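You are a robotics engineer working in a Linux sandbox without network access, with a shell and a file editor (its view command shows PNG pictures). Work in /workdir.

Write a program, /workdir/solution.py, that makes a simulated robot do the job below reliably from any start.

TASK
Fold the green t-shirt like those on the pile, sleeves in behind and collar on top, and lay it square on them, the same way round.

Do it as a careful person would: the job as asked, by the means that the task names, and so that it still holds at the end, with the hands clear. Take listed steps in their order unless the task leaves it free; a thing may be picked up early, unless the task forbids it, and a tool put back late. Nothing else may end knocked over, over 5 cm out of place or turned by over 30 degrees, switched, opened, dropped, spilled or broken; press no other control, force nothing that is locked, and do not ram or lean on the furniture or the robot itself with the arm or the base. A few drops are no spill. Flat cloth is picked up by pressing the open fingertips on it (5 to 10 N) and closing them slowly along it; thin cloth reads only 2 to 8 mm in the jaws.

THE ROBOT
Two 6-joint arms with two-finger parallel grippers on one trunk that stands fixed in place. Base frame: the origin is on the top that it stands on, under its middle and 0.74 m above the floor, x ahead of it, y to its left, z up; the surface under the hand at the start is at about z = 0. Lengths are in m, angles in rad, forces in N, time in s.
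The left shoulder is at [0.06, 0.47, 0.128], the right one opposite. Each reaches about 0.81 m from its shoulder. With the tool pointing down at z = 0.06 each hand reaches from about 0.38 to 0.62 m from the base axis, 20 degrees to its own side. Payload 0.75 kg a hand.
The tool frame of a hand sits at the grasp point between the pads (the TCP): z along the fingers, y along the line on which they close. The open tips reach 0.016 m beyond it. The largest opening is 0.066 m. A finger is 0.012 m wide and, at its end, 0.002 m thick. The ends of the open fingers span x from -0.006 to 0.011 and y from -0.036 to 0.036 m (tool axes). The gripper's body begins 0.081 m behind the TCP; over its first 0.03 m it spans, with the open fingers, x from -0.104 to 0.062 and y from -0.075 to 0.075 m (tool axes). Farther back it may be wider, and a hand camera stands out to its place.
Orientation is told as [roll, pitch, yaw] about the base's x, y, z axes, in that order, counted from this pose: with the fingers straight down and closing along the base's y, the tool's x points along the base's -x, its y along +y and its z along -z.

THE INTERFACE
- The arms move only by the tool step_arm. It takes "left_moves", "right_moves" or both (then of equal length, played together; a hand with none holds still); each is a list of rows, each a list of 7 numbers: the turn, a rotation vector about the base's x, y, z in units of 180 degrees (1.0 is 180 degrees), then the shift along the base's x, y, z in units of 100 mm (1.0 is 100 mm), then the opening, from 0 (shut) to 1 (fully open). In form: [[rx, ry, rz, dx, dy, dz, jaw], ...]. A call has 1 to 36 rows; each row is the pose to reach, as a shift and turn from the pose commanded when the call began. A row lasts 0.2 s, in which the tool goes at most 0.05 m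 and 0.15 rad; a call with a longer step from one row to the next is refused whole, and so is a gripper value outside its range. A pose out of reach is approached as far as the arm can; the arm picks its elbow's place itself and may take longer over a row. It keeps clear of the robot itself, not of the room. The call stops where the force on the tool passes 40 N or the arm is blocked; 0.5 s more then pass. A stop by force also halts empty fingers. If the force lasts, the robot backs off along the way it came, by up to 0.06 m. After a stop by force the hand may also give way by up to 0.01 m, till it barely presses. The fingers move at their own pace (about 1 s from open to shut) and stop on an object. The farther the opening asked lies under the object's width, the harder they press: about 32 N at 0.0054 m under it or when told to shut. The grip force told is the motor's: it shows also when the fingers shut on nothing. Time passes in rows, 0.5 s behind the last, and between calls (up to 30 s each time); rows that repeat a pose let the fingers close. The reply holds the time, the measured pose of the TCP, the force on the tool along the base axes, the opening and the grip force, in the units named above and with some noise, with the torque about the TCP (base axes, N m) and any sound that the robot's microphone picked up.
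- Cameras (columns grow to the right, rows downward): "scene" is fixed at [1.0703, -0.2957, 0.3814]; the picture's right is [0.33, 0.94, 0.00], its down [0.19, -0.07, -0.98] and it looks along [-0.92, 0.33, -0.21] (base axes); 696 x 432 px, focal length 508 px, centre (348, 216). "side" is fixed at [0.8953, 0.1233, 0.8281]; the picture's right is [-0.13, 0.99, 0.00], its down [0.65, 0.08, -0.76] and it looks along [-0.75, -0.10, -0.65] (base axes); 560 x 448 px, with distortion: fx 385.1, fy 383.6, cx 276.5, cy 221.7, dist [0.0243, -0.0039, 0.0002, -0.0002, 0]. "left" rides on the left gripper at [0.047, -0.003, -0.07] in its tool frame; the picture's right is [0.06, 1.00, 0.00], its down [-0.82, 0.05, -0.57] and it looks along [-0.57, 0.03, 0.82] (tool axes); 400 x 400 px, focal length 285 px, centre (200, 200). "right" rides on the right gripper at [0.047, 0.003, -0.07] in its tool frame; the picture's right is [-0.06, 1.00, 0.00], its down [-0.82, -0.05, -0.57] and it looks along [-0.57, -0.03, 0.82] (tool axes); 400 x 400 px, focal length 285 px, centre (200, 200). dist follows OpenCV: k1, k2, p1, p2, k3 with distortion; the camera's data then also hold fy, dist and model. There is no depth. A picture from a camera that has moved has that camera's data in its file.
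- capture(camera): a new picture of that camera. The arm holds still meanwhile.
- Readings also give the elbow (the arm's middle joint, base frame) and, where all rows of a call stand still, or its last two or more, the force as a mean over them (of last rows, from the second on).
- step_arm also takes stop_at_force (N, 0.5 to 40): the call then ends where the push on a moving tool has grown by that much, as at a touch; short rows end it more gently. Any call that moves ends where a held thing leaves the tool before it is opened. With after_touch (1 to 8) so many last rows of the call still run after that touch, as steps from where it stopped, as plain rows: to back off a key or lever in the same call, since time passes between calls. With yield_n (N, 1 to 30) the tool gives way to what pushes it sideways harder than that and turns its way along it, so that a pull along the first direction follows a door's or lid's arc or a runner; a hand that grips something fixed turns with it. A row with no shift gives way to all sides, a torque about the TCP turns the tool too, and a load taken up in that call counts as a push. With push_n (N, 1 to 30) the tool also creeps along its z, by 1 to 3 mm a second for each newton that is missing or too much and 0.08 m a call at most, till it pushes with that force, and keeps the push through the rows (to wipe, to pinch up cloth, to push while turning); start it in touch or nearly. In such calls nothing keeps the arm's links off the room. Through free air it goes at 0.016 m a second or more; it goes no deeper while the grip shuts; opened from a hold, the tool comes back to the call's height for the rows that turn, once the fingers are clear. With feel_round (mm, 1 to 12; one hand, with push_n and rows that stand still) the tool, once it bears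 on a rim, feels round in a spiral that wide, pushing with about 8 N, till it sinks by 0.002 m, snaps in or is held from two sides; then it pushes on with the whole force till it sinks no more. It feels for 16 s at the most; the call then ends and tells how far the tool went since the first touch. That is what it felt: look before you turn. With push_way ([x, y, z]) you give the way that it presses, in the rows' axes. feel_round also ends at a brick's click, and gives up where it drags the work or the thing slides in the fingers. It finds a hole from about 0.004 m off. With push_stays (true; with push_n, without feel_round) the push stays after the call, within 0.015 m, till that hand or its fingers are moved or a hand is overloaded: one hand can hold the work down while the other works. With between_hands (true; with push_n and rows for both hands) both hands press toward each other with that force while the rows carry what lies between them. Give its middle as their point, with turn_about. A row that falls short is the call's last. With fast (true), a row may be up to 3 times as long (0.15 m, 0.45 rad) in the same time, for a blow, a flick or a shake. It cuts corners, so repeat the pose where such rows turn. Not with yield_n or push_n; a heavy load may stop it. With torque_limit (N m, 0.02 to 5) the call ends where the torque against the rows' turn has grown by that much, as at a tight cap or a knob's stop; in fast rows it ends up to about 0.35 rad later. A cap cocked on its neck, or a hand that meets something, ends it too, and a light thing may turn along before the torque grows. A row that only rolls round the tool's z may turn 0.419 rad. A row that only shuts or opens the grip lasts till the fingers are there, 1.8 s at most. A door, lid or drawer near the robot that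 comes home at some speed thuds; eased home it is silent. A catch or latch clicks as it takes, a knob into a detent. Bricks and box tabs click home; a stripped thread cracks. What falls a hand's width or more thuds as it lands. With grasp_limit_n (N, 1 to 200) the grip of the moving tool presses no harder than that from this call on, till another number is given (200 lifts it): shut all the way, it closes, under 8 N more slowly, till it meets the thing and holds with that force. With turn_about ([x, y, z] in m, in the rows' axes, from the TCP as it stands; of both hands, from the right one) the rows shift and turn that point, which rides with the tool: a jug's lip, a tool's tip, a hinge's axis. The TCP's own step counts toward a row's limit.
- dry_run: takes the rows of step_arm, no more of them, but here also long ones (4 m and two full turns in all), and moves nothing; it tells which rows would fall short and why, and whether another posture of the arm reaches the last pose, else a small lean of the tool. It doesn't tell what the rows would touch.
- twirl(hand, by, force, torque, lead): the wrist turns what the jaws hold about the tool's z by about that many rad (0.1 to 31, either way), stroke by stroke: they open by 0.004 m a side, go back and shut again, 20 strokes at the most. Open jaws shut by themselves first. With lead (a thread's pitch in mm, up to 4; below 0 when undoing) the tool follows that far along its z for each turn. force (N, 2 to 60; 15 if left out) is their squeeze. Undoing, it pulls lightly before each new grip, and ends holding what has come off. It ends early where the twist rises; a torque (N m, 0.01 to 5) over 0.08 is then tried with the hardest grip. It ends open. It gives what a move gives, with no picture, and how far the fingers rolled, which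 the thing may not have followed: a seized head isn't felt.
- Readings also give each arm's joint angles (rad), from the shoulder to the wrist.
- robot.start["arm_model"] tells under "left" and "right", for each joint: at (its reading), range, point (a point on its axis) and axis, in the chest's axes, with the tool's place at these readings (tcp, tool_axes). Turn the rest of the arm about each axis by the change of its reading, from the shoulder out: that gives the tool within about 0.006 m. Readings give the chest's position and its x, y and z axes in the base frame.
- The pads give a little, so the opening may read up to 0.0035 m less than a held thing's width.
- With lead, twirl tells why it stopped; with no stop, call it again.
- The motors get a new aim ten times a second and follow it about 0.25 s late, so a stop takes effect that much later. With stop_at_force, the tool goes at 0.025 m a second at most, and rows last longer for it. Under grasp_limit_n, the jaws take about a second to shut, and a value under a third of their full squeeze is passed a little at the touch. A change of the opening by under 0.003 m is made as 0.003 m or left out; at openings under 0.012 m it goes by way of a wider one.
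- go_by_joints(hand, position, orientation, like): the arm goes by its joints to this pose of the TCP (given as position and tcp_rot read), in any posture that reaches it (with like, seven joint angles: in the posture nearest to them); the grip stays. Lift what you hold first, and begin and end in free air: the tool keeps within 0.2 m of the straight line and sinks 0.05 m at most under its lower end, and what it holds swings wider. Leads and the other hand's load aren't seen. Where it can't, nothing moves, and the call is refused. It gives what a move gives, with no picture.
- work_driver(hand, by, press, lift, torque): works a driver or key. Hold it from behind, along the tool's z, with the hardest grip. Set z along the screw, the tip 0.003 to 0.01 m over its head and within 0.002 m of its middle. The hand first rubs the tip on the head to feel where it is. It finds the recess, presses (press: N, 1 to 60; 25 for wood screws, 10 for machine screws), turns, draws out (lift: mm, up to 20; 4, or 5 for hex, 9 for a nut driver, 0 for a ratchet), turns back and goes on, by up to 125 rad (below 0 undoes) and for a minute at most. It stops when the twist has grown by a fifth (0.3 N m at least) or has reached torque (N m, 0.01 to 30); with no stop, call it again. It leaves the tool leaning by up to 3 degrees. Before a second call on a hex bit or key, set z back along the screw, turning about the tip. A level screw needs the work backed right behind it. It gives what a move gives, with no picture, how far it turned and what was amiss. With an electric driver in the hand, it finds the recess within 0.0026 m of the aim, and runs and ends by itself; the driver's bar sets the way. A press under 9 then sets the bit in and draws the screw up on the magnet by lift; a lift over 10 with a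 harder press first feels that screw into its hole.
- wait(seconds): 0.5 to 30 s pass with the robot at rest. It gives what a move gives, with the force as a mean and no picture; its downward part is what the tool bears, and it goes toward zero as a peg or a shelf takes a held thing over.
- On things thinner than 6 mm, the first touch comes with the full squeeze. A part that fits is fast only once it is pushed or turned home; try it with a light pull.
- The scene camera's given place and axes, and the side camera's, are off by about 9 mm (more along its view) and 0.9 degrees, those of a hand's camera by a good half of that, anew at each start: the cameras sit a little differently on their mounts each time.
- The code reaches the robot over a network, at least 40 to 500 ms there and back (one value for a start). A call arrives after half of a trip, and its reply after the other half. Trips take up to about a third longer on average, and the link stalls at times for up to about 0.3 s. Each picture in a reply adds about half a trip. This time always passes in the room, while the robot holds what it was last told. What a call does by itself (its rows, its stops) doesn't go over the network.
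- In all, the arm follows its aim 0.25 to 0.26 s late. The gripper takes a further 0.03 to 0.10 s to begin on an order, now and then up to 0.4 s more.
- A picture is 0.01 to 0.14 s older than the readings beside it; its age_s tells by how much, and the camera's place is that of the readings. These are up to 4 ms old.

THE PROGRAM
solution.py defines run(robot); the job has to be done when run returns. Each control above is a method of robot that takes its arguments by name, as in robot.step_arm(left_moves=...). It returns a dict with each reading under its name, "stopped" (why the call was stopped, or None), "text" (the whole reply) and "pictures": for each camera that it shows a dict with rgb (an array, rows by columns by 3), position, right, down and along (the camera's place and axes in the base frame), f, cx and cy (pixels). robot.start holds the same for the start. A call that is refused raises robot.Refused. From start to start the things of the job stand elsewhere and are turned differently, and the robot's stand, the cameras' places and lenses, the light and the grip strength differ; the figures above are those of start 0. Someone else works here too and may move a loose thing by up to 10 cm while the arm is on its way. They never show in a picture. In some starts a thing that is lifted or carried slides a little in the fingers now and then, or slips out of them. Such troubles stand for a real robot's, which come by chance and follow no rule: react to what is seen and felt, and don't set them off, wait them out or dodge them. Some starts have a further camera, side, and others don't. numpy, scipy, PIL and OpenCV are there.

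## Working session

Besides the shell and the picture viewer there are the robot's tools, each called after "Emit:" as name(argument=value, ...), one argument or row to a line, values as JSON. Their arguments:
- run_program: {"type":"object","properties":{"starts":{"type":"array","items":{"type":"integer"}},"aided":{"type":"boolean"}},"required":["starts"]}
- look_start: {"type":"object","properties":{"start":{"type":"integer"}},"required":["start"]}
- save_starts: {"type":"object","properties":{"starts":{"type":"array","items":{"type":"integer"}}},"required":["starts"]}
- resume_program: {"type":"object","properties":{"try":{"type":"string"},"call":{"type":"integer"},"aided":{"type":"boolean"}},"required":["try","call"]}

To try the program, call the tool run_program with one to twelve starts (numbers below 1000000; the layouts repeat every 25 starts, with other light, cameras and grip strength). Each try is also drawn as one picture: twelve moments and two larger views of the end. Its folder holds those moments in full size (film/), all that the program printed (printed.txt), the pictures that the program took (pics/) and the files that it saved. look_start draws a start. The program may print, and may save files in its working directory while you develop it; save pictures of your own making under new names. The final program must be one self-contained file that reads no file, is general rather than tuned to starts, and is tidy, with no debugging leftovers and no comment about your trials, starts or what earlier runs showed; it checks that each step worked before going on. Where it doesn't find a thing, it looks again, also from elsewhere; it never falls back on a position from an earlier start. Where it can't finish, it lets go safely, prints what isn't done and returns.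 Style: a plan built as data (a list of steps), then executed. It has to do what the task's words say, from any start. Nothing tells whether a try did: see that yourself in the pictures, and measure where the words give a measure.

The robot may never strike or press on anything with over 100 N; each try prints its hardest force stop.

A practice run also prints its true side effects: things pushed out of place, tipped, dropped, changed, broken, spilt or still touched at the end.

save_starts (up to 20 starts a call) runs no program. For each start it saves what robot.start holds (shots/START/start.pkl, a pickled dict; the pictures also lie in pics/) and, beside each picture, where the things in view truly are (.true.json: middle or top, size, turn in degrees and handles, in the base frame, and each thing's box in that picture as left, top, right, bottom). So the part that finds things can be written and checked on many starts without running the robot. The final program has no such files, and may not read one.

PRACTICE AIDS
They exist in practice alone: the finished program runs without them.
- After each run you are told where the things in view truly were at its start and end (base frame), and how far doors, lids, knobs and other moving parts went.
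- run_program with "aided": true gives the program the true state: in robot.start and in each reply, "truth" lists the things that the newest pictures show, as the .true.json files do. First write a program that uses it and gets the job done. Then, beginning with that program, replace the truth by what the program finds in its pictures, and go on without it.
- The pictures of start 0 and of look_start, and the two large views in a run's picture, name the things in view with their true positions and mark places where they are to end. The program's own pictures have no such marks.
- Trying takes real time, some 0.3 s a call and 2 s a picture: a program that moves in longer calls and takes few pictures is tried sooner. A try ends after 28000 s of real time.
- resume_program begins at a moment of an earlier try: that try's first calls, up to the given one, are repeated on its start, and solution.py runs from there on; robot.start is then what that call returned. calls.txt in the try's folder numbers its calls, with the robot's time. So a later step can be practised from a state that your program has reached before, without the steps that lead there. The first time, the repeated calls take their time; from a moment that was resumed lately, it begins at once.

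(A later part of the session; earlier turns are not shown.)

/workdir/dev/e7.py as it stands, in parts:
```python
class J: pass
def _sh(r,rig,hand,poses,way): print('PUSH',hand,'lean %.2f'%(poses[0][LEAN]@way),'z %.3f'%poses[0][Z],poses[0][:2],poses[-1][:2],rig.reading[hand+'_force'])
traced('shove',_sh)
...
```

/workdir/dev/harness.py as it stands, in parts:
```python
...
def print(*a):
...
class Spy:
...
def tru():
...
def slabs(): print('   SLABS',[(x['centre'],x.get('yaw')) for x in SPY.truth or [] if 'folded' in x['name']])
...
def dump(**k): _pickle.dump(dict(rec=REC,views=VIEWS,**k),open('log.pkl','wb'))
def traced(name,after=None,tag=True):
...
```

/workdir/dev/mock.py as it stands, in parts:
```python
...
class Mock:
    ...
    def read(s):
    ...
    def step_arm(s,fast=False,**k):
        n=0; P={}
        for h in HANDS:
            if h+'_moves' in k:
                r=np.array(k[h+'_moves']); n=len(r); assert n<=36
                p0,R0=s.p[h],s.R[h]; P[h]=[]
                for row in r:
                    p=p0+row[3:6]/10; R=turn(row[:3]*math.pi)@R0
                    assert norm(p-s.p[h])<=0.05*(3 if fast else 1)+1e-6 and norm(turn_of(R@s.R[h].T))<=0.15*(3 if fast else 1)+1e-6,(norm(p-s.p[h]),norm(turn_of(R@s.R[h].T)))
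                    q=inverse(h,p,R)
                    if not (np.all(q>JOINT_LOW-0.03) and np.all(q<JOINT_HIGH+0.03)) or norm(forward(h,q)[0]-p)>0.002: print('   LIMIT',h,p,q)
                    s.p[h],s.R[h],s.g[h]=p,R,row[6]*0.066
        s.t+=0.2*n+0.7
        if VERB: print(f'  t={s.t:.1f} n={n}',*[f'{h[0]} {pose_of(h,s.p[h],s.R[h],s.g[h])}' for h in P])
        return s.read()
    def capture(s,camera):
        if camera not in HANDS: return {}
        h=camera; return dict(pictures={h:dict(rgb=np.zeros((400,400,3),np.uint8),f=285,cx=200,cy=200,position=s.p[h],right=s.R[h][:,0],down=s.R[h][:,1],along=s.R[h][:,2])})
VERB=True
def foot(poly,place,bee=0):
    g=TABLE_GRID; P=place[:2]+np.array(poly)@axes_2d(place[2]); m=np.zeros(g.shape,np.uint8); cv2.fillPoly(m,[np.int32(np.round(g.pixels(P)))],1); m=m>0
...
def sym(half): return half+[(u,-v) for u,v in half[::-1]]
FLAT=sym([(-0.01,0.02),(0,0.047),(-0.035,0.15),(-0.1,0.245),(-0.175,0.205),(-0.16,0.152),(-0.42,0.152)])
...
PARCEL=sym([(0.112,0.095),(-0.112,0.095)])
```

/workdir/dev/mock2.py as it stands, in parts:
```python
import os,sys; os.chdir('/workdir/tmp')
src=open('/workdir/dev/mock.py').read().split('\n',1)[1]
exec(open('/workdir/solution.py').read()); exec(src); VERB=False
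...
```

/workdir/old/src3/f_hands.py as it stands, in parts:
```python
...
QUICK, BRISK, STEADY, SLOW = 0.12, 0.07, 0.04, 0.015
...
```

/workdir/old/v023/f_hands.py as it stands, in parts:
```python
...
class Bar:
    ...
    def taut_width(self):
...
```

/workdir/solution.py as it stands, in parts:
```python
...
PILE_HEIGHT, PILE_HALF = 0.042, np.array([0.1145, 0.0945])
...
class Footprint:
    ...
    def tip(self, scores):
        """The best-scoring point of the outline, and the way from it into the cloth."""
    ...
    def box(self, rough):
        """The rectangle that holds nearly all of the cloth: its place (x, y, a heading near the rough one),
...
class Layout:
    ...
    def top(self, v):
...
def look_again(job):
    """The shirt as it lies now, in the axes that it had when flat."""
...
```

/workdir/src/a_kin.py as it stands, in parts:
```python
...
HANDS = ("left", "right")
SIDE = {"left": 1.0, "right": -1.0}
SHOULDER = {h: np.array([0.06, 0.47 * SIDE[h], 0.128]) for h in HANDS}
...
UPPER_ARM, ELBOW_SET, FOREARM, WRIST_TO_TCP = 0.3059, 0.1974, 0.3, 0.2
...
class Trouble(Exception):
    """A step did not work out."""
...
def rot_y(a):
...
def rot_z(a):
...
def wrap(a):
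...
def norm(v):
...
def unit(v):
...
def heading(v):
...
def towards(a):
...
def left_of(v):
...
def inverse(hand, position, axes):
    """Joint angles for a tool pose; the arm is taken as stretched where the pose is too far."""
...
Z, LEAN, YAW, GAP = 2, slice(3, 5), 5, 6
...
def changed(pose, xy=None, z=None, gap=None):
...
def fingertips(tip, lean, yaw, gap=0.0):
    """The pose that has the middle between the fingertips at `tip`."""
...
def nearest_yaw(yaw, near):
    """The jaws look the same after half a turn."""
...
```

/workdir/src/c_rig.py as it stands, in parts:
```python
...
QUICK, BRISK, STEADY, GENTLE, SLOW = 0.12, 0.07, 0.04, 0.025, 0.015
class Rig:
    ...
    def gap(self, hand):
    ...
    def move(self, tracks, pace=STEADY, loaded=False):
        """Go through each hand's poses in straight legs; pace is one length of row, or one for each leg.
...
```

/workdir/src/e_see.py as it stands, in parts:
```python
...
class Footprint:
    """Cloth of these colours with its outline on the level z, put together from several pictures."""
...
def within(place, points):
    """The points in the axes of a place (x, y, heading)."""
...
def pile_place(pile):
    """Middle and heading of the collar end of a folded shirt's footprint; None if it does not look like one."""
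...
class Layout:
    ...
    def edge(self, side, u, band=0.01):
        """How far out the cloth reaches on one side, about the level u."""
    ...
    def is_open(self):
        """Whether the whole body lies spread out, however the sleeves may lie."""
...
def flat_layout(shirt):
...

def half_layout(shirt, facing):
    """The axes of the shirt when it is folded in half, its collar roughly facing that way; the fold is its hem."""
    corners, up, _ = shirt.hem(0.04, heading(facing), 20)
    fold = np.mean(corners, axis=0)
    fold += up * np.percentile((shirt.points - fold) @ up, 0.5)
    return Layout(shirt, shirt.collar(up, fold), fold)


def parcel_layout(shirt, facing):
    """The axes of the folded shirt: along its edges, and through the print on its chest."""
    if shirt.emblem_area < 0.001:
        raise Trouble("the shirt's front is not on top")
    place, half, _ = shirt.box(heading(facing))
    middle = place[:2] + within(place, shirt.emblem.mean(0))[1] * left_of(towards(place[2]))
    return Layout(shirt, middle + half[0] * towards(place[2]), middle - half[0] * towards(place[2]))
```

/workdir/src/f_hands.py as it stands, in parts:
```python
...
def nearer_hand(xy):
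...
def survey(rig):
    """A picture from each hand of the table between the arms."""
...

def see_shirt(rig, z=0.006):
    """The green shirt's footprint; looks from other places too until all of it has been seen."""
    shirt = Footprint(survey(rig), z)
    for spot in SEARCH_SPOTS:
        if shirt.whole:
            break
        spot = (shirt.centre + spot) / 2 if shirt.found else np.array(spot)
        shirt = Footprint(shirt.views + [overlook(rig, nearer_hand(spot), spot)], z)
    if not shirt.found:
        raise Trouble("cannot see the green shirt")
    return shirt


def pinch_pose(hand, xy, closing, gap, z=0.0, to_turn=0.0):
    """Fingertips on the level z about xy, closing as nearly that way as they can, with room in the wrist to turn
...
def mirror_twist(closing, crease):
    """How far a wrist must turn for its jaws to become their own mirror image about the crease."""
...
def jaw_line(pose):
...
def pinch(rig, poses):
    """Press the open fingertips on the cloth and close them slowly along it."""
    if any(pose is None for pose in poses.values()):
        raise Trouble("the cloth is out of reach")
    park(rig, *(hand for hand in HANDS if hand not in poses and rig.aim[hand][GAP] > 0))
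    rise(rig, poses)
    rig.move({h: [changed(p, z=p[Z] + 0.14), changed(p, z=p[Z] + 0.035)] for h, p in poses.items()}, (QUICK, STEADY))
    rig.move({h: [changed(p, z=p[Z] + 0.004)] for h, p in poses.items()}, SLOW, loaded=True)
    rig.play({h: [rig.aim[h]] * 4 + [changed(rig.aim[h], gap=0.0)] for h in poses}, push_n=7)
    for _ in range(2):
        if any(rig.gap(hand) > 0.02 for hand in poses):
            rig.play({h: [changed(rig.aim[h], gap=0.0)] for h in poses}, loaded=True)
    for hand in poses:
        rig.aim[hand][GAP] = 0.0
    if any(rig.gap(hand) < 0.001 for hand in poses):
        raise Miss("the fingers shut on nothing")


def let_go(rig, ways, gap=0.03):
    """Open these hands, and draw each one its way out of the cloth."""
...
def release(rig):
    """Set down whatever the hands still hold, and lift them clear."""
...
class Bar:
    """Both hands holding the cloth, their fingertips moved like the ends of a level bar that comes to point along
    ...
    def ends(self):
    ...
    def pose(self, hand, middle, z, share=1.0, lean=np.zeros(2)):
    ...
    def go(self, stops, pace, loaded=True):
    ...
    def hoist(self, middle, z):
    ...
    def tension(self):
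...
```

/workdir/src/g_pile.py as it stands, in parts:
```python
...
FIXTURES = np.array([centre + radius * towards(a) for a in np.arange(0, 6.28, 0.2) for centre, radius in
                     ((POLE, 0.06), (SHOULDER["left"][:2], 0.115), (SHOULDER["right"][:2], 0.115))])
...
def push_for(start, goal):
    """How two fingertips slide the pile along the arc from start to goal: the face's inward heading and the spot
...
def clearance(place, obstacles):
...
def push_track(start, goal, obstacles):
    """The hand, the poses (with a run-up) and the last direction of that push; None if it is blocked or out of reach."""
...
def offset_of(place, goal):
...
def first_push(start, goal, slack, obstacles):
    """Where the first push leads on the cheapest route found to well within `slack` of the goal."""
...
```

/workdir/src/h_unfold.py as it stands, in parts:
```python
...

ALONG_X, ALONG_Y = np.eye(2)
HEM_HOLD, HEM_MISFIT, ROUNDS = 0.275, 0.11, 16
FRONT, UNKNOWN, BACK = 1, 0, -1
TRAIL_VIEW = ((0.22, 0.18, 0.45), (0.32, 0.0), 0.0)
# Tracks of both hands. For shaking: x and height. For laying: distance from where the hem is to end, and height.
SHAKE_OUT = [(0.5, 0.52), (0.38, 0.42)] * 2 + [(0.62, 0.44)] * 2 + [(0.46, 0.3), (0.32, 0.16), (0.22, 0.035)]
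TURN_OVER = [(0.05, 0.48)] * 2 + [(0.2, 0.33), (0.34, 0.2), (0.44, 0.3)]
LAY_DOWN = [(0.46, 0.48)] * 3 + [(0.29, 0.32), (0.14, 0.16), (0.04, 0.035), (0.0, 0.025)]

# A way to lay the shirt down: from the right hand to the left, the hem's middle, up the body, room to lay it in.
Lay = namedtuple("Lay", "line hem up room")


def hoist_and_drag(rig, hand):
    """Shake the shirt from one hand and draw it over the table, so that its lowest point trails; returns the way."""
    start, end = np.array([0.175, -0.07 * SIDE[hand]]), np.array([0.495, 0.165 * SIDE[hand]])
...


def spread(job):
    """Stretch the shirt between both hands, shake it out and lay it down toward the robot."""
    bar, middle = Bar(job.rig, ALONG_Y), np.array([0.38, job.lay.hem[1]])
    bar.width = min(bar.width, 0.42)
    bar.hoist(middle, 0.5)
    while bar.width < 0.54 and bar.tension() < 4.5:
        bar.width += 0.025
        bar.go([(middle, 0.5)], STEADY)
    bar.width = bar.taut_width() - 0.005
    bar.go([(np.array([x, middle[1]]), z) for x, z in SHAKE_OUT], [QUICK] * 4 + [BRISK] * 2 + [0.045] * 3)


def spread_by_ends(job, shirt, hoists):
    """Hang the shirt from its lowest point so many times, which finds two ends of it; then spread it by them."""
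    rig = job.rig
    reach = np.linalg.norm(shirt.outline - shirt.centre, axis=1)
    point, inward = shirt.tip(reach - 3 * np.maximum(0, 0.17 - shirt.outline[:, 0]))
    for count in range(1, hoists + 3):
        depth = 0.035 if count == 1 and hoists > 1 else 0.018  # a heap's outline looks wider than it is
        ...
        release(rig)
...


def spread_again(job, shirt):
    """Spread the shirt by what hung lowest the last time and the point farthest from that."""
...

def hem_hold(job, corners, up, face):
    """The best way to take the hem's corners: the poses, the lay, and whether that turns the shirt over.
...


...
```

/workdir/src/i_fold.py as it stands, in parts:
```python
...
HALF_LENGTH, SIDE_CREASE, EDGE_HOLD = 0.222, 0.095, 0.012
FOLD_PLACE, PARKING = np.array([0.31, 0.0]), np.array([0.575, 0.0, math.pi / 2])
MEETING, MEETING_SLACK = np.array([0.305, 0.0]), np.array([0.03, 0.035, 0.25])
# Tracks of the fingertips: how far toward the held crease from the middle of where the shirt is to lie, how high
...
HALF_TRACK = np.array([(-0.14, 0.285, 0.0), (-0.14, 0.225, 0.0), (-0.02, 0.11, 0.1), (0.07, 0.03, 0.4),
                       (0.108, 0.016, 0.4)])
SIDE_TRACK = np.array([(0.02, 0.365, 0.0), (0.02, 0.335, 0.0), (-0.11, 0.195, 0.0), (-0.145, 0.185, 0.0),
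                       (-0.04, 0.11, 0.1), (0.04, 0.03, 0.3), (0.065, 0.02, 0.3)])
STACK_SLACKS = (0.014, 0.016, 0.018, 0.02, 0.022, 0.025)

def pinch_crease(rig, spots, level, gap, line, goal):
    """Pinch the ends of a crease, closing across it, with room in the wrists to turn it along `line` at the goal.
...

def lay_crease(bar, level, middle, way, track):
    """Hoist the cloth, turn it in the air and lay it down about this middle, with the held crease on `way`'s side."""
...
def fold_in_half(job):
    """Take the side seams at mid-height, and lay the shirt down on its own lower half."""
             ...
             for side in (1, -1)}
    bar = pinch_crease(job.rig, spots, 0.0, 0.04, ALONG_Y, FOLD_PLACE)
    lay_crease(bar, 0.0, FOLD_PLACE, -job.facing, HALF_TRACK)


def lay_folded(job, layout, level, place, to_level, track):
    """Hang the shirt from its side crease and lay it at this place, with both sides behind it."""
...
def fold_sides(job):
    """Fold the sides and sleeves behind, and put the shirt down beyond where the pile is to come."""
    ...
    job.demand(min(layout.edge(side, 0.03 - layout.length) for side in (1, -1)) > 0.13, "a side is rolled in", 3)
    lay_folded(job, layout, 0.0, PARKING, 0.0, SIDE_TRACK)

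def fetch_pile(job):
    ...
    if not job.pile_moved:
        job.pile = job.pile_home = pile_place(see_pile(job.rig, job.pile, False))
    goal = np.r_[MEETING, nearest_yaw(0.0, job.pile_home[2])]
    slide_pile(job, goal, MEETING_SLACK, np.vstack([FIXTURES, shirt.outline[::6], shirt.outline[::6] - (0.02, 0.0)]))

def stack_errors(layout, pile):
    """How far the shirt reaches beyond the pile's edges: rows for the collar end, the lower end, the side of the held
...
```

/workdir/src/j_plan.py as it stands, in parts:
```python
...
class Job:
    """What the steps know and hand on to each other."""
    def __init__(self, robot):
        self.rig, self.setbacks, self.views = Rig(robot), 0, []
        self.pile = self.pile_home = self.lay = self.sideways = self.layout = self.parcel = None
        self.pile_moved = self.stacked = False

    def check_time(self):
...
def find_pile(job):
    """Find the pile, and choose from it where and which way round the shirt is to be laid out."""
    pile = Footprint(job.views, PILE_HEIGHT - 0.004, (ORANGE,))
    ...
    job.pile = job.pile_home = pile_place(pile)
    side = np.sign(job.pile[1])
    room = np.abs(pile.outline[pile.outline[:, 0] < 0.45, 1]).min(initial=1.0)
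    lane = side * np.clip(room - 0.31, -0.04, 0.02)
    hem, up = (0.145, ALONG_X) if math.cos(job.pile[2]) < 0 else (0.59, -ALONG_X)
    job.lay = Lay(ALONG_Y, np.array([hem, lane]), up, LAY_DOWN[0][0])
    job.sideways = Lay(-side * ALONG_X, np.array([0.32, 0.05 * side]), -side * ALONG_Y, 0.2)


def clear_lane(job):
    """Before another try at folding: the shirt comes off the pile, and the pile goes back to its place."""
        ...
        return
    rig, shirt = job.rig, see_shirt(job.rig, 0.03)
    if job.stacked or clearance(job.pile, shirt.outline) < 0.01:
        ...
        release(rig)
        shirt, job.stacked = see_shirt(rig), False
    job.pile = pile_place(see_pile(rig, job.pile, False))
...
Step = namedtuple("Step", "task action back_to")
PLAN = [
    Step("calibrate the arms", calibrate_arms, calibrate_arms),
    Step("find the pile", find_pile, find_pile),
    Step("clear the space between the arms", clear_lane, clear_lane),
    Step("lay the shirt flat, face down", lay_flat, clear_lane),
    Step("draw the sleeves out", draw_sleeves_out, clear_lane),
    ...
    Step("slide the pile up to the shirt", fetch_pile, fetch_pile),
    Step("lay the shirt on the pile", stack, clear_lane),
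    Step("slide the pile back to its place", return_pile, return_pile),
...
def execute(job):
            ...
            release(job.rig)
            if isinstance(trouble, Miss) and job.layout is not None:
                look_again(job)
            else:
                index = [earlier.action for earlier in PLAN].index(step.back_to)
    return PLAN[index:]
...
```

```bash
cd /workdir; python - <<'E'
p='/workdir/src/h_unfold.py'; s=open(p).read()
a=s.index('ALONG_X, ALONG_Y = np.eye(2)'); b=s.index('def hoist_and_drag')
s=s[:a]+'''ALONG_X, ALONG_Y = np.eye(2)
HEM_HOLD, HEM_MISFIT, TANGLED, ROUNDS = 0.272, 0.155, 0.066, 18
FRONT, UNKNOWN, BACK = 1, 0, -1
TRAIL_VIEW = ((0.22, 0.18, 0.45), (0.32, 0.0), 0.0)
# The two ways to lay the shirt down between the arms: the x of its hem, and the way up its body.
LAYS = ((0.145, ALONG_X), (0.59, -ALONG_X))
# Tracks of the fingertips. For shaking: x and height. For laying: distance from where the hem is to end, and height.
SHAKE_OUT = [(0.5, 0.51), (0.38, 0.41)] * 2 + [(0.63, 0.43)] * 2 + [(0.46, 0.285), (0.32, 0.145), (0.22, 0.02)]
TURN_OVER = [(0.05, 0.47)] * 2 + [(0.2, 0.315), (0.34, 0.185), (0.44, 0.285)]
LAY_DOWN = [(0.46, 0.47)] * 3 + [(0.29, 0.305), (0.14, 0.145), (0.04, 0.02), (0.0, 0.011)]


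'''+s[b:]
s=s.replace('''np.array([0.38, job.lay.hem[1]])
    bar.width = min(bar.width, 0.42)
    bar.hoist(middle, 0.5)
    while bar.width < 0.54 and bar.tension() < 4.5:
        bar.width += 0.025
        bar.go([(middle, 0.5)], STEADY)
    bar.width = bar.taut_width() - 0.005
''','''np.array([0.39, job.lane])
    bar.width = min(bar.width, 0.4)
    bar.hoist(middle, 0.49)
    while bar.width < 0.52 and bar.tension() < 4.5:
        bar.width += 0.025
        bar.go([(middle, 0.49)], STEADY)
    bar.width = norm(np.subtract(*bar.ends()))
''')
s=s.replace('''def spread_by_ends(job, shirt, hoists):
    """Hang the shirt from its lowest point so many times, which finds two ends of it; then spread it by them."""
    rig = job.rig
    reach = np.linalg.norm(shirt.outline - shirt.centre, axis=1)
    point, inward = shirt.tip(reach - 3 * np.maximum(0, 0.17 - shirt.outline[:, 0]))
''','''def spread_by_ends(job, shirt, scores, hoists):
    """Hang the shirt from the best-scoring point of its outline and then from whatever hangs lowest, so many times
    in all, which finds two ends of it; then spread it by them."""
    rig = job.rig
    point, inward = shirt.tip(scores - 3 * np.maximum(0, 0.17 - shirt.outline[:, 0]))
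''')
a=s.index('def hem_hold')
s=s[:a]+'''def hem_hold(corners, up, face):
    """The best way to take the hem's corners so that the shirt comes to lie face up: the poses, the lay, and whether
    that turns the shirt over; or None."""
    options = [(math.inf, None)]
    for pair, lay in itertools.product((corners, corners[::-1]), LAYS):
        span = pair[0] - pair[1]
        spin = wrap(heading(ALONG_Y) - heading(span))
        flips = bool(towards(heading(up) + spin) @ lay[1] < 0)
        ways = [unit(up - SIDE[hand] * unit(span)) for hand in HANDS]
        costs, poses = zip(*(pinch_pose(hand, corner + 0.016 * way, way, 0.04, 0.0, spin + flips * mirror_twist(way, span))
                             for hand, corner, way in zip(HANDS, pair, ways)))
        if span[1] > -0.08 and abs(spin) < 2.3 and norm(span) > 0.2 and flips == (face != FRONT):
            options.append((sum(costs) + 0.5 * abs(spin), (dict(zip(HANDS, poses)), lay, flips)))
    return min(options, key=lambda option: option[0])[1]


def lay_by_hem(job, poses, lay, flips):
    """Let the shirt hang from the corners of its hem, and lay it down collar first."""
    pinch(job.rig, poses)
    hem, up, hem_line = np.array([lay[0], job.lane]), lay[1], poses["left"][:2] - poses["right"][:2]
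    bar = Bar(job.rig, ALONG_Y, [flips * mirror_twist(jaw_line(poses[hand]), hem_line) for hand in HANDS])
    bar.width = HEM_HOLD
    stops = [(hem + distance * up, z) for distance, z in (LAY_DOWN if flips else TURN_OVER + LAY_DOWN)]
    bar.hoist(hem + 0.25 * up, 0.47)
    bar.go(stops, [BRISK] + [STEADY] * (len(stops) - 1))
    let_go(job.rig, {hand: 0.03 * SIDE[hand] * ALONG_Y - 0.015 * up for hand in HANDS}, 0.04)


def face_of(layout):
    """Which side of the body is up. A print right at the far end from the hem is on a part that has flopped over."""
    if layout.shirt.emblem_area < 0.0006:
        return BACK if layout.length > 0.33 else UNKNOWN
    return FRONT if within(layout.place, layout.shirt.emblem.mean(0))[0] < -0.06 else BACK


def lay_flat(job):
    """Work the shirt open until it lies flat and face up between the arms."""
    spreads = lays = 0
    for _ in range(ROUNDS):
        job.check_time()
        shirt = job.shirt()
        layout, (corners, up, misfit) = flat_layout(shirt), shirt.hem()
        if face_of(layout) == FRONT and layout.is_open() and abs(layout.up[0]) > 0.95:
            return
        hold = hem_hold(corners, up, face_of(layout))
        try:
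            if hold and misfit < HEM_MISFIT and shirt.area > TANGLED and lays < 5:
                spreads, lays = 0, lays + (1 if layout.length > 0.33 or spreads else 2)
                lay_by_hem(job, *hold)
            elif spreads % 3 and shirt.area > TANGLED:
                spreads += 1
                spread_again(job, shirt)
            elif spreads:
                spreads = 1
                spread_by_ends(job, shirt, shirt.outline[:, 0], 1)
            else:
                spreads, lays = 1, 0
                reach = np.linalg.norm(shirt.outline - shirt.centre, axis=1)
                spread_by_ends(job, shirt, reach, 1 if shirt.area > TANGLED else 2)
        except Trouble:
            spreads = 0
        release(job.rig)
    raise Trouble("could not get the shirt to lie flat")
'''
open(p,'w').write(s)

p='/workdir/src/j_plan.py'; s=open(p).read()
s=s.replace('''        self.pile = self.pile_home = self.lay = self.sideways = self.layout = self.parcel = None
        self.pile_moved = self.stacked = False
''','''        self.pile = self.pile_home = self.lane = self.facing = self.seen = None
        self.pile_moved = self.stacked = False

    def shirt(self, z=0.006):
        """The shirt's footprint on the level z; the last pictures serve if the arms have not moved since."""
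        fresh = self.seen is not None and self.seen[0] is self.rig.reading
        shirt = see_shirt(self.rig, z, self.seen[1] if fresh else survey(self.rig))
        self.seen = self.rig.reading, shirt.views
        return shirt
''')
a=s.index('    side = np.sign(job.pile[1])'); b=s.index('def clear_lane')
s=s[:a]+'''    room = np.abs(pile.outline[pile.outline[:, 0] < 0.45, 1]).min(initial=1.0)
    job.lane = np.sign(job.pile[1]) * np.clip(room - 0.31, -0.04, 0.0)


'''+s[b:]
s=s.replace('"""Find the pile, and choose from it where and which way round the shirt is to be laid out."""','"""Find the pile, and choose the y at which the shirt can be laid out clear of it."""')
s=s.replace("rig, shirt = job.rig, see_shirt(job.rig, 0.03)","rig, shirt = job.rig, job.shirt(0.03)").replace("shirt, job.stacked = see_shirt(rig), False","shirt, job.stacked = job.shirt(), False")
a=s.index('    Step("lay the shirt flat'); b=s.index('    Step("lay the shirt on the pile"')
s=s[:a]+'''    Step("lay the shirt flat, face up", lay_flat, clear_lane),
    Step("fold its lower half behind", fold_in_half, clear_lane),
    Step("fold its sides and sleeves behind", fold_sides, clear_lane),
    Step("slide the pile between the arms", fetch_pile, fetch_pile),
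'''+s[b:]
s=s.replace('''            if isinstance(trouble, Miss) and job.layout is not None:
                look_again(job)
            else:
''','''            if not isinstance(trouble, Miss):
''')
open(p,'w').write(s)
p='/workdir/src/f_hands.py'; s=open(p).read()
s=s.replace('''def see_shirt(rig, z=0.006):
    """The green shirt's footprint; looks from other places too until all of it has been seen."""
    shirt = Footprint(survey(rig), z)''','''def see_shirt(rig, z, views):
    """The green shirt's footprint in these pictures; looks from other places too until all of it has been seen."""
    shirt = Footprint(views, z)''')
open(p,'w').write(s)
E
python dev/t20.py 2>&1 | sed 's/np.float64//g'
```

```text
/019_start9 180 L 0.367 True bee [-0.132 -0.002] vs truth axis [-0.128  0.006] collar [0.004 0.01 ] [(0.191), (0.165), (0.153), (0.129), (0.151), (0.129), (0.149), (0.125)]
019_start33 112 L 0.377 False bee [-0.134  0.007] vs truth axis [-0.13   0.006] collar [ 0.004 -0.004] [(0.156), (0.12), (0.149), (0.125), (0.148), (0.128), (0.143), (0.132)]
019_start62 170 L 0.383 True bee [-0.135  0.013] vs truth axis [-0.127  0.012] collar [ 0.008 -0.004] [(0.232), (0.182), (0.164), (0.134), (0.158), (0.132), (0.153), (0.127)]
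019_start68 129 L 0.376 True bee [-0.146  0.011] vs truth axis [-0.144  0.011] collar [0.002 0.003] [(0.196), (0.166), (0.156), (0.156), (0.158), (0.158), (0.161), (0.151)]
019_start68 162 L 0.385 False bee [-0.253  0.043] vs truth axis [-0.119  0.01 ] collar [-0.37  -0.045] [(0.122), (0.145), (0.183), (0.12), (0.195), (0.108), (0.18), (0.119)]
019_start68 270 L 0.420 True bee [-0.153  0.001] vs truth axis [-0.147  0.006] collar [0.006 0.002] [(0.186), (0.176), (0.15), (0.158), (0.15), (0.158), (0.15), (0.16)]
019_start92 117 L 0.371 True bee [-0.141 -0.002] vs truth axis [-0.128 -0.004] collar [ 0.013 -0.001] [(0.147), (0.151), (0.148), (0.137), (0.147), (0.139), (0.145), (0.142)]
019_start94 300 L 0.405 True bee [-0.158 -0.005] vs truth axis [-0.164 -0.017] collar [-0.006 -0.009] [(0.194), (0.176), (0.156), (0.153), (0.157), (0.151), (0.157), (0.153)]
```

```bash
cd /workdir; cat > dev/e8.py <<'E'
_run=run
def _lay(l): return f"L {l.length:.3f} up {heading(l.up):.2f} hem {l.hem} edges {np.array([l.edge(s,u) for u in (-0.12,-0.23,-0.32) for s in (1,-1)])} open {l.is_open()} face {face_of(l)}"
_see=see_shirt
def see_shirt(rig,z,views):
    f=_see(rig,z,views); c,up,m=f.hem(); print(f'SHIRT #{SPY.n} t={rig.reading["t"]} area {f.area:.3f} bee {f.emblem_area:.4f} misfit {m:.3f}',_lay(flat_layout(f))); tru(); return f
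for n_ in 'spread_by_ends spread_again fold_in_half fold_sides fetch_pile stack return_pile clear_lane'.split(): traced(n_)
def _bee(l): return within(l.place,l.shirt.emblem.mean(0)) if l.shirt.emblem_area else None
traced('half_layout',lambda l,*a: print('HALF L %.3f'%l.length,l.place,'edges',np.array([l.edge(s,u) for u in (0.03-l.length,-0.1) for s in (1,-1)]),'top',np.array([l.top(v) for v in (0.095,-0.095)]),'bee',_bee(l)),tag=False)
traced('parcel_layout',lambda l,*a: print('PARCEL L %.3f'%l.length,l.place,'box',l.shirt.box(l.place[2]),'edges',np.array([l.edge(s,u) for u in (-0.045,0.03-l.length) for s in (1,-1)]),'bee',_bee(l)),tag=False)
traced('stack_errors',lambda e,l,pile: (print('STACKERR',(e.ravel()*1000).round(0),'pile',pile),slabs()),tag=False)
traced('pinch_crease',lambda bar,rig,*a: print('CREASE gaps',rig.gap('left'),rig.gap('right'),'width %.3f spin %.2f'%(bar.width,bar.spin),bar.slants),tag=False)
traced('lay_by_hem',lambda r,job,poses,lay,flips: print('HEMLAY',lay,flips))
traced('shove',lambda r,rig,hand,poses,way: print('PUSH',hand,'lean %.2f'%(poses[0][LEAN]@way),poses[0][:2],poses[-1][:2]))
def _sp(r,rig,near,st): p=pile_place(r); print('SEEN',p,'miss',p[:2]-near[:2]); slabs()
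traced('see_pile',_sp)
for k_,s_ in enumerate(PLAN): PLAN[k_]=s_._replace(action=globals()[s_.action.__name__],back_to=globals()[s_.back_to.__name__]) if s_.action.__name__!='g' else s_
_demand=Job.demand
def demand(self,holds,complaint,patience):
    if not holds: print('DEMAND failed:',complaint)
    if GATES(complaint): _demand(self,holds,complaint,patience)
Job.demand=demand
_init=Job.__init__
def init(self,robot):
    global JOB
    _init(self,robot); JOB=self; prepare(self)
Job.__init__=init
import traceback as _tb
SKIP=28
def prepare(job): pass
def run(robot):
    configure()
    try: _run(Spy(robot))
    except Exception: print('CRASH',_tb.format_exc())
    finally:
        print('END',JOB.rig.reading['t'],_time.time()-_W0); tru(); slabs(); dump(error=JOB.rig.error,skip=SKIP)
E
cat > dev/c1.py <<'E'
def GATES(c): return True
def configure():
    global TIME_LIMIT,MAX_SETBACKS
    TIME_LIMIT,MAX_SETBACKS=700,3
E
cat >> dev/mock.py <<'E'
def _box(x0,x1,y,z0,z1): return np.array([(a,b,c) for a in np.linspace(x0,x1,6) for b in np.linspace(-y,y,7) for c in np.linspace(z0,z1,4)])
BODY=np.vstack([_box(-0.035,0.062,0.075,-0.13,-0.081),_box(-0.03,0.035,0.04,-0.25,-0.13),_box(-0.115,-0.03,0.03,-0.15,-0.07),_box(0.03,0.07,0.022,-0.09,-0.05),_box(-0.01,0.015,0.02,-0.05,0.016)])
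from scipy.spatial import cKDTree
def cloud(h,p,R):
    q=inverse(h,p,R); elbow=SHOULDER[h]+UPPER_ARM*(rot_z(q[0])@rot_y(q[1]+ELBOW_SET))[:,2]; w=p-0.2*R[:,2]
    arm=np.array([elbow+s*(w-elbow)+0.03*np.array(d) for s in np.linspace(0,1,12) for d in [(1,0,0),(-1,0,0),(0,1,0),(0,-1,0),(0,0,1),(0,0,-1)]])
    return np.vstack([p+BODY@R.T,arm])
def apart(s):
    c=[cloud(h,s.p[h],s.R[h]) for h in HANDS]
    return cKDTree(c[0]).query(c[1])[0].min(), min(np.linalg.norm(x[:,:2],axis=1).min() for x in c), min(x[:len(BODY)-168,2].min() for x in c)
HALFF=sym([(-0.01,0.02),(0,0.047),(-0.035,0.15),(-0.1,0.22),(-0.175,0.2),(-0.16,0.152),(-0.222,0.152)])
E
sed -i 's/                    s.p\[h\],s.R\[h\],s.g\[h\]=p,R,row\[6\]\*0.066/                    s.p[h],s.R[h],s.g[h]=p,R,row[6]*0.066; P[h].append((p,R))/' dev/mock.py
python - <<'E'
p='/workdir/dev/mock.py'; s=open(p).read()
s=s.replace("        s.t+=0.2*n+0.7\n","""        s.t+=0.2*n+0.7
        if CHECK:
            A=[]
            for i in range(n):
                for h in P: s.p[h],s.R[h]=P[h][i]
                A.append(apart(s))
            s.log.append(np.min(A,0)); s.worst=np.argmin(A,0)
""").replace("VERB=True","VERB=True; CHECK=False")
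open(p,'w').write(s)
E
cat > dev/t21.py <<'E'
exec(open('/workdir/dev/mock.py').read()); VERB=False; CHECK=True
_fit=fitted; CL=[0,0]
def fitted(hand,pose):
    r=_fit(hand,pose); CL[0]=max(CL[0],abs(r[YAW]-pose[YAW])); CL[1]=max(CL[1],norm(r[:3]-pose[:3])); return r
def trial(name,f):
    m=Mock(); job=Job(m); survey(job.rig); m.log=[]; CL[:]=[0,0]
    try: f(job); survey(job.rig)
    except Trouble as e: print('   TROUBLE',e)
    L=np.array(m.log); print(name,'apart',L[:,0].round(3),'pole %.3f low %.3f'%(L[:,1].min(),L[:,2].min()),'clip',np.round(CL,3),'t %.0f'%m.t)
def bee(f,pl): f.emblem=(pl[:2]-0.14*towards(pl[2]))[None]; f.emblem_area=0.003; return f
for a in (0,math.pi):
    for da in (0,):
        pl=np.r_[(0.565 if a==0 else 0.18),0,a+da]; f=bee(foot(FLAT,pl),pl)
        def g(job): job.shirt=lambda *a:f; fold_in_half(job)
        trial(f'half {a:.1f}',g)
    for da in (0,0.1,-0.1):
        pl=np.r_[FOLD_PLACE+0.111*towards(a),a+da]; f=bee(foot(HALFF,pl),pl)
        def g(job): job.shirt=lambda *a:f; job.facing=towards(a); fold_sides(job)
        trial(f'sides {a:.1f} {da}',g)
    for off in [(0,0,0),(-0.03,0.035,0.25),(-0.03,-0.035,-0.25),(0.03,0.035,-0.25),(0.03,-0.035,0.25),(0.03,0.035,0.25),(0.03,-0.035,-0.25)]:
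        pile=np.r_[MEETING,a]+off
        f=bee(foot(PARCEL,PARKING),PARKING+[0,0.11,0]); trial(f'stack {pile}',lambda job:lay_folded(job,parcel_layout(f,ALONG_Y),0,pile,PILE_HEIGHT,SIDE_TRACK))
        f=bee(foot(PARCEL,pile),pile+np.r_[0.11*towards(pile[2]),0]); trial(f'   again',lambda job:lay_folded(job,parcel_layout(f,towards(a)),PILE_HEIGHT,pile,PILE_HEIGHT,SIDE_TRACK))
E
python dev/t21.py
```

```text
half 0.0 apart [0.108 0.14  0.14  0.146 0.123 0.123 0.118 0.118 0.107] pole 0.119 low 0.059 clip [0.359 0.   ] t 26
sides 0.0 0 apart [0.004 0.032 0.032 0.034 0.042 0.042 0.042 0.042 0.045] pole 0.051 low 0.046 clip [0 0] t 30
sides 0.0 0.1 apart [0.005 0.034 0.034 0.04  0.043 0.043 0.043 0.043 0.045] pole 0.047 low 0.046 clip [0 0] t 30
   TROUBLE the cloth is out of reachTraceback (most recent call last):
  File "/workdir/dev/t21.py", line 19, in <module>
    trial(f'sides {a:.1f} {da}',g)
    ~~~~~^^^^^^^^^^^^^^^^^^^^^^^^^
  File "/workdir/dev/t21.py", line 9, in trial
    L=np.array(m.log); print(name,'apart',L[:,0].round(3),'pole %.3f low %.3f'%(L[:,1].min(),L[:,2].min()),'clip',np.round(CL,3),'t %.0f'%m.t)
                                          ~^^^^^
IndexError: too many indices for array: array is 1-dimensional, but 2 were indexed
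```

```bash
cd /workdir; python - <<'E'
p='/workdir/src/f_hands.py'; s=open(p).read()
s=s.replace('''    rig.move({h: [changed(p, z=p[Z] + 0.14), changed(p, z=p[Z] + 0.035)] for h, p in poses.items()}, (QUICK, STEADY))
''','''    rig.move({h: [changed(p, p[:2] + (0.0, 0.07 * SIDE[h]), p[Z] + 0.15), changed(p, z=p[Z] + 0.06),
                  changed(p, z=p[Z] + 0.035)] for h, p in poses.items()}, (QUICK, STEADY, GENTLE))
''')
open(p,'w').write(s)
p='/workdir/src/i_fold.py'; s=open(p).read()
s=s.replace('''    bar = pinch_crease(job.rig, spots, 0.0, 0.04, ALONG_Y, FOLD_PLACE)
    lay_crease(bar, 0.0, FOLD_PLACE, -job.facing, HALF_TRACK)
''','''    middle = np.array([0.315, 0.0]) - 0.04 * left_of(job.facing)
    lay_crease(pinch_crease(job.rig, spots, 0.0, 0.04, ALONG_Y, middle), 0.0, middle, -job.facing, HALF_TRACK)
''').replace("FOLD_PLACE, PARKING = np.array([0.31, 0.0]), np.array([0.575, 0.0, math.pi / 2])","PARKING = np.array([0.575, 0.0, math.pi / 2])")
open(p,'w').write(s)
E
sed -i 's/pl=np.r_\[FOLD_PLACE+0.111\*towards(a),a+da\]/pl=np.r_[np.array([0.315,0])-0.04*left_of(towards(a))+0.111*towards(a),a+da]/; s/except Trouble as e: print(.   TROUBLE.,e)/except Trouble as e: print(name,"   TROUBLE",e); return/' dev/t21.py; python dev/t21.py
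```

```text
half 0.0 apart [0.14  0.14  0.14  0.146 0.125 0.125 0.119 0.119 0.108] pole 0.082 low 0.059 clip [0.354 0.   ] t 26
sides 0.0 0 apart [0.032 0.032 0.032 0.024 0.042 0.042 0.042 0.042 0.045] pole 0.061 low 0.046 clip [0 0] t 31
   LIMIT left [0.708 0.072 0.189] [-0.518  0.883  0.789 -0.65   0.209 -1.545]
sides 0.0 0.1 apart [0.032 0.032 0.032 0.025 0.042 0.042 0.042 0.042 0.045] pole 0.053 low 0.046 clip [0 0] t 31
sides 0.0 -0.1 apart [0.034 0.034 0.034 0.026 0.044 0.044 0.044 0.044 0.046] pole 0.068 low 0.046 clip [0 0] t 31
stack [0.305 0.    0.   ] apart [0.05  0.05  0.05  0.056 0.014 0.064 0.067 0.073 0.028] pole 0.067 low 0.046 clip [0 0] t 31
   again apart [0.062 0.062 0.062 0.052 0.039 0.076 0.077 0.081 0.048] pole 0.044 low 0.117 clip [0 0] t 26
stack [0.275 0.035 0.25 ] apart [0.05  0.05  0.05  0.056 0.047 0.061 0.064 0.075 0.039] pole 0.028 low 0.046 clip [0 0] t 31
   again apart [0.065 0.065 0.065 0.071 0.062 0.079 0.081 0.086 0.061] pole 0.012 low 0.117 clip [0 0] t 26
stack [ 0.275 -0.035 -0.25 ] apart [0.05  0.05  0.05  0.049 0.007 0.061 0.062 0.062 0.008] pole 0.048 low 0.046 clip [0 0] t 31
   again apart [0.032 0.054 0.061 0.025 0.018 0.077 0.077 0.078 0.028] pole 0.034 low 0.117 clip [0 0] t 26
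stack [ 0.335  0.035 -0.25 ] apart [0.05  0.05  0.05  0.053 0.006 0.068 0.07  0.074 0.039] pole 0.082 low 0.046 clip [0 0] t 31
   again    TROUBLE the cloth is out of reach
stack [ 0.335 -0.035  0.25 ] apart [0.05  0.05  0.05  0.056 0.034 0.06  0.06  0.06  0.019] pole 0.080 low 0.046 clip [0 0] t 31
   again apart [0.065 0.065 0.065 0.071 0.057 0.076 0.076 0.077 0.047] pole 0.069 low 0.117 clip [0 0] t 26
stack [0.335 0.035 0.25 ] apart [0.05  0.05  0.05  0.056 0.033 0.062 0.067 0.079 0.041] pole 0.073 low 0.046 clip [0 0] t 30
   again apart [0.065 0.065 0.065 0.071 0.057 0.082 0.084 0.09  0.063] pole 0.064 low 0.114 clip [0 0] t 26
stack [ 0.335 -0.035 -0.25 ] apart [0.05  0.05  0.05  0.056 0.004 0.058 0.059 0.062 0.013] pole 0.096 low 0.046 clip [0 0] t 31
   again apart [0.025 0.031 0.037 0.004 0.002 0.065 0.065 0.066 0.013] pole 0.083 low 0.112 clip [0 0] t 25
half 3.1 apart [0.14  0.14  0.14  0.146 0.152 0.152 0.154 0.157 0.131] pole 0.109 low 0.068 clip [0 0] t 26
sides 3.1 0 apart [0.032 0.032 0.032 0.023 0.042 0.042 0.042 0.042 0.045] pole 0.085 low 0.046 clip [0 0] t 31
sides 3.1 0.1 apart [0.032 0.032 0.032 0.023 0.042 0.042 0.042 0.042 0.045] pole 0.092 low 0.046 clip [0 0] t 31
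sides 3.1 -0.1 apart [0.034 0.034 0.034 0.023 0.044 0.044 0.044 0.044 0.046] pole 0.077 low 0.046 clip [0 0] t 31
stack [0.305 0.    3.142] apart [0.05  0.05  0.05  0.056 0.011 0.065 0.068 0.074 0.029] pole 0.075 low 0.046 clip [0 0] t 31
   again apart [0.061 0.061 0.061 0.05  0.034 0.076 0.078 0.081 0.048] pole 0.057 low 0.117 clip [0 0] t 26
stack [0.275 0.035 3.392] apart [0.05  0.05  0.05  0.051 0.006 0.061 0.062 0.063 0.009] pole 0.059 low 0.046 clip [0 0] t 32
   again apart [0.03  0.049 0.054 0.018 0.012 0.073 0.073 0.074 0.025] pole 0.046 low 0.118 clip [0 0] t 26
stack [ 0.275 -0.035  2.892] apart [0.05  0.05  0.05  0.056 0.045 0.062 0.066 0.077 0.041] pole 0.037 low 0.046 clip [0 0] t 31
   again apart [0.066 0.066 0.066 0.072 0.062 0.081 0.083 0.088 0.062] pole 0.022 low 0.116 clip [0 0] t 27
stack [0.335 0.035 2.892] apart [0.05  0.05  0.05  0.056 0.032 0.06  0.06  0.06  0.019] pole 0.090 low 0.046 clip [0 0] t 31
   again apart [0.066 0.066 0.066 0.072 0.054 0.076 0.076 0.078 0.049] pole 0.080 low 0.117 clip [0 0] t 26
stack [ 0.335 -0.035  3.392] apart [0.05  0.05  0.05  0.055 0.001 0.069 0.071 0.076 0.04 ] pole 0.091 low 0.046 clip [0 0] t 31
   again    TROUBLE the cloth is out of reach
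stack [0.335 0.035 3.392] apart [0.05  0.05  0.05  0.053 0.003 0.055 0.056 0.06  0.01 ] pole 0.105 low 0.046 clip [0 0] t 31
   again    TROUBLE the cloth is out of reach
stack [ 0.335 -0.035  2.892] apart [0.05  0.05  0.05  0.056 0.03  0.065 0.069 0.081 0.044] pole 0.079 low 0.046 clip [0 0] t 30
   again apart [0.066 0.066 0.066 0.073 0.056 0.084 0.086 0.092 0.065] pole 0.075 low 0.113 clip [0 0] t 26
```

```bash
cd /workdir; python - <<'E'
p='/workdir/src/i_fold.py'; s=open(p).read()
s=s.replace('''SIDE_TRACK = np.array([(0.02, 0.365, 0.0), (0.02, 0.335, 0.0), (-0.11, 0.195, 0.0), (-0.145, 0.185, 0.0),
                       (-0.04, 0.11, 0.1), (0.04, 0.03, 0.3), (0.065, 0.02, 0.3)])''','''SIDE_TRACK = np.array([(0.02, 0.365, 0.3), (0.02, 0.335, 0.3), (-0.11, 0.195, 0.6), (-0.145, 0.185, 0.7),
                       (-0.04, 0.11, 0.35), (0.04, 0.03, 0.3), (0.065, 0.02, 0.3)])''')
s=s.replace("MEETING, MEETING_SLACK = np.array([0.305, 0.0]), np.array([0.03, 0.035, 0.25])","MEETING, MEETING_SLACK = np.array([0.32, 0.0]), np.array([0.025, 0.03, 0.2])")
s=s.replace("goal = np.r_[MEETING, nearest_yaw(0.0, job.pile_home[2])]","goal = np.r_[MEETING, math.pi / 2 - 1.42 * np.sign(math.cos(job.pile_home[2]))]")
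s=s.replace("PARKING = np.array([0.575, 0.0, math.pi / 2])","PARKING = np.array([0.585, 0.0, math.pi / 2])")
s=s.replace("lay_folded(job, layout, 0.0, PARKING, 0.0, SIDE_TRACK)","lay_folded(job, layout, 0.0, PARKING, 0.0, np.maximum(SIDE_TRACK, (-0.12, 0.0, 0.0)))")
open(p,'w').write(s)
E
sed -i 's/for off in \[.*/for off in [(0,0,0),(-0.025,0.03,0.2),(-0.025,-0.03,-0.2),(0.025,0.03,-0.2),(0.025,-0.03,0.2),(0.025,0.03,0.2),(0.025,-0.03,-0.2)]:/; s/pile=np.r_\[MEETING,a\]+off/pile=np.r_[MEETING,abs(a-0.15)]+off/' dev/t21.py; python dev/t21.py
cat > dev/t22.py <<'E'
exec(open('/workdir/dev/mock.py').read())
import time
par=foot(PARCEL,PARKING-[0.005,0,0]); obs=np.vstack([FIXTURES,par.outline[::6],par.outline[::6]-(0.02,0)])
def route(p,goal,slack,obs):
    for k in range(8):
        if np.all(offset_of(p,goal)<slack): return p
        t=time.time()
        try: n=first_push(p,goal,slack,obs)
        except Trouble as e: print('    ',e,time.time()-t); return p
        h,poses,way=push_track(p,n,obs); print('    ',h,'lean %.2f'%(poses[0][LEAN]@towards(p[2]+push_for(p,n)[0])),'face',round(push_for(p,n)[0]/1.57),push_for(p,n)[1],'->',n,'%.1fs'%(time.time()-t)); p=n
for name,(x,y,a) in {'A':(0.307,0.483,181),'A2':(0.407,0.483,181),'B':(0.293,-0.383,1),'B2':(0.343,-0.433,1),'C':(0.559,0.407,136),'D':(0.549,-0.417,46)}.items():
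    h=np.array([x,y,math.radians(a)]); print(name)
    p=route(h,np.r_[MEETING,math.pi/2-1.42*np.sign(math.cos(h[2]))],MEETING_SLACK,obs); print('  back')
    goal=h.copy()
    while clearance(goal, FIXTURES) < 0.016: goal[:2] += 0.002 * unit(goal[:2] - SHOULDER[nearer_hand(goal)][:2])
    route(p,goal,np.array([0.018,0.018,0.2]),FIXTURES)
E
python dev/t22.py
```

```text
half 0.0 apart [0.14  0.14  0.14  0.146 0.125 0.125 0.119 0.119 0.108] pole 0.082 low 0.059 clip [0.354 0.   ] t 26
sides 0.0 0 apart [0.032 0.032 0.032 0.024 0.042 0.042 0.042 0.042 0.045] pole 0.061 low 0.046 clip [0 0] t 30
sides 0.0 0.1 apart [0.032 0.032 0.032 0.025 0.042 0.042 0.042 0.042 0.045] pole 0.053 low 0.046 clip [0 0] t 30
sides 0.0 -0.1 apart [0.034 0.034 0.034 0.026 0.044 0.044 0.044 0.044 0.046] pole 0.068 low 0.046 clip [0 0] t 30
stack [0.32 0.   0.15] apart [0.05  0.05  0.05  0.056 0.044 0.06  0.062 0.072 0.029] pole 0.053 low 0.046 clip [0 0] t 31
   again apart [0.063 0.063 0.063 0.069 0.065 0.075 0.077 0.083 0.052] pole 0.047 low 0.117 clip [0 0] t 27
stack [0.295 0.03  0.35 ] apart [0.05  0.05  0.05  0.056 0.054 0.06  0.063 0.069 0.035] pole 0.035 low 0.046 clip [0 0] t 29
   again apart [0.065 0.065 0.065 0.071 0.073 0.076 0.078 0.085 0.062] pole 0.023 low 0.117 clip [0 0] t 26
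stack [ 0.295 -0.03  -0.05 ] apart [0.05  0.05  0.05  0.056 0.038 0.06  0.062 0.068 0.016] pole 0.046 low 0.046 clip [0 0] t 31
   again apart [0.06  0.065 0.065 0.068 0.061 0.077 0.078 0.081 0.039] pole 0.036 low 0.117 clip [0 0] t 26
stack [ 0.345  0.03  -0.05 ] apart [0.05  0.05  0.05  0.056 0.045 0.074 0.076 0.083 0.043] pole 0.069 low 0.046 clip [0 0] t 31
   again    TROUBLE the cloth is out of reach
stack [ 0.345 -0.03   0.35 ] apart [0.05  0.05  0.05  0.056 0.045 0.06  0.06  0.06  0.024] pole 0.074 low 0.046 clip [0 0] t 30
   again apart [0.065 0.065 0.065 0.071 0.067 0.076 0.076 0.076 0.051] pole 0.074 low 0.117 clip [0 0] t 26
stack [0.345 0.03  0.35 ] apart [0.05  0.05  0.05  0.056 0.05  0.06  0.063 0.071 0.037] pole 0.066 low 0.046 clip [0 0] t 30
   again apart [0.065 0.065 0.065 0.071 0.07  0.077 0.08  0.087 0.063] pole 0.067 low 0.116 clip [0 0] t 26
stack [ 0.345 -0.03  -0.05 ] apart [0.05  0.05  0.05  0.056 0.024 0.061 0.064 0.072 0.02 ] pole 0.080 low 0.046 clip [0 0] t 31
   again apart [0.055 0.061 0.062 0.058 0.051 0.075 0.077 0.08  0.039] pole 0.076 low 0.118 clip [0 0] t 27
half 3.1 apart [0.14  0.14  0.14  0.146 0.152 0.152 0.154 0.157 0.131] pole 0.109 low 0.068 clip [0 0] t 26
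sides 3.1 0 apart [0.032 0.032 0.032 0.023 0.042 0.042 0.042 0.042 0.045] pole 0.085 low 0.046 clip [0 0] t 30
sides 3.1 0.1 apart [0.032 0.032 0.032 0.023 0.042 0.042 0.042 0.042 0.045] pole 0.092 low 0.046 clip [0 0] t 30
sides 3.1 -0.1 apart [0.034 0.034 0.034 0.023 0.044 0.044 0.044 0.044 0.046] pole 0.077 low 0.046 clip [0 0] t 30
stack [0.32  0.    2.992] apart [0.05  0.05  0.05  0.056 0.042 0.06  0.063 0.073 0.03 ] pole 0.060 low 0.046 clip [0 0] t 31
   again apart [0.063 0.063 0.063 0.069 0.063 0.076 0.078 0.084 0.053] pole 0.059 low 0.117 clip [0 0] t 26
stack [0.295 0.03  3.192] apart [0.05  0.05  0.05  0.056 0.037 0.06  0.062 0.068 0.017] pole 0.055 low 0.046 clip [0 0] t 31
   again apart [0.058 0.064 0.064 0.065 0.057 0.075 0.076 0.08  0.039] pole 0.047 low 0.117 clip [0 0] t 26
stack [ 0.295 -0.03   2.792] apart [0.05  0.05  0.05  0.056 0.053 0.06  0.063 0.071 0.037] pole 0.041 low 0.046 clip [0 0] t 30
   again apart [0.065 0.065 0.065 0.071 0.072 0.077 0.079 0.086 0.063] pole 0.033 low 0.117 clip [0 0] t 26
stack [0.345 0.03  2.792] apart [0.05  0.05  0.05  0.056 0.044 0.06  0.06  0.06  0.024] pole 0.083 low 0.046 clip [0 0] t 30
   again apart [0.065 0.065 0.065 0.071 0.066 0.075 0.075 0.076 0.052] pole 0.086 low 0.117 clip [0 0] t 27
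stack [ 0.345 -0.03   3.192] apart [0.05  0.05  0.05  0.056 0.043 0.075 0.077 0.084 0.045] pole 0.077 low 0.046 clip [0 0] t 31
   again    TROUBLE the cloth is out of reach
stack [0.345 0.03  3.192] apart [0.05  0.05  0.05  0.056 0.021 0.062 0.065 0.073 0.021] pole 0.088 low 0.046 clip [0 0] t 32
   again apart [0.05  0.056 0.057 0.051 0.041 0.071 0.072 0.076 0.037] pole 0.087 low 0.117 clip [0 0] t 27
stack [ 0.345 -0.03   2.792] apart [0.05  0.05  0.05  0.056 0.049 0.06  0.064 0.074 0.039] pole 0.072 low 0.046 clip [0 0] t 30
   again apart [0.065 0.065 0.065 0.071 0.069 0.08  0.082 0.09  0.065] pole 0.078 low 0.114 clip [0 0] t 27
A
     left lean 0.35 face 1 [ 0.002 -0.095] -> [0.32  0.    3.101] 0.0s
  back
     right lean 0.45 face 3 [0.    0.095] -> [0.329 0.23  3.101] 0.1s
     left lean 0.35 face 3 [-0.012  0.095] -> [0.307 0.483 3.159] 0.0s
A2
     left lean 0.35 face 1 [-0.023 -0.095] -> [0.342 0.211 2.655] 0.2s
     left lean 0.35 face 1 [ 0.036 -0.095] -> [0.306 0.017 3.101] 0.0s
  back
     right lean 0.45 face 3 [0.01  0.095] -> [0.337 0.244 2.917] 0.1s
     left lean 0.35 face 3 [0.002 0.095] -> [0.397 0.483 3.049] 0.0s
B
     right lean 0.35 face 1 [-0.009 -0.095] -> [0.32  0.    0.041] 0.0s
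  back
     left lean 0.45 face 3 [0.    0.095] -> [ 0.329 -0.23   0.041] 0.0s
     right lean 0.35 face 3 [0.018 0.095] -> [ 0.314 -0.379 -0.093] 0.0s
B2
     right lean 0.35 face 1 [ 0.001 -0.095] -> [0.32  0.    0.151] 0.0s
  back
     left lean 0.45 face 3 [0.    0.095] -> [ 0.355 -0.227  0.151] 0.1s
     right lean 0.35 face 3 [0.017 0.095] -> [ 0.353 -0.423  0.017] 0.0s
C
     left lean 0.05 face 1 [ 0.035 -0.095] -> [0.539 0.385 2.458] 0.5s
     left lean 0.05 face 1 [-0.01  -0.095] -> [0.401 0.24  2.298] 0.2s
     left lean 0.35 face 1 [ 0.045 -0.095] -> [0.306 0.017 2.991] 0.0s
  back
     right lean 0.55 face 3 [0.023 0.095] -> [0.387 0.232 2.577] 0.1s
     left lean 0.35 face 3 [0.021 0.095] -> [0.559 0.407 2.374] 0.0s
D
     right lean 0.05 face 1 [-0.023 -0.095] -> [ 0.508 -0.373  0.695] 0.3s
     right lean 0.35 face 1 [-0.    -0.095] -> [ 0.361 -0.196  0.695] 0.1s
     right lean 0.35 face 1 [-0.05  -0.095] -> [0.306 0.    0.041] 0.0s
  back
     left lean 0.45 face 3 [-0.035  0.095] -> [ 0.388 -0.215  0.685] 0.1s
     right lean 0.35 face 3 [0.001 0.095] -> [ 0.549 -0.417  0.693] 0.0s
```

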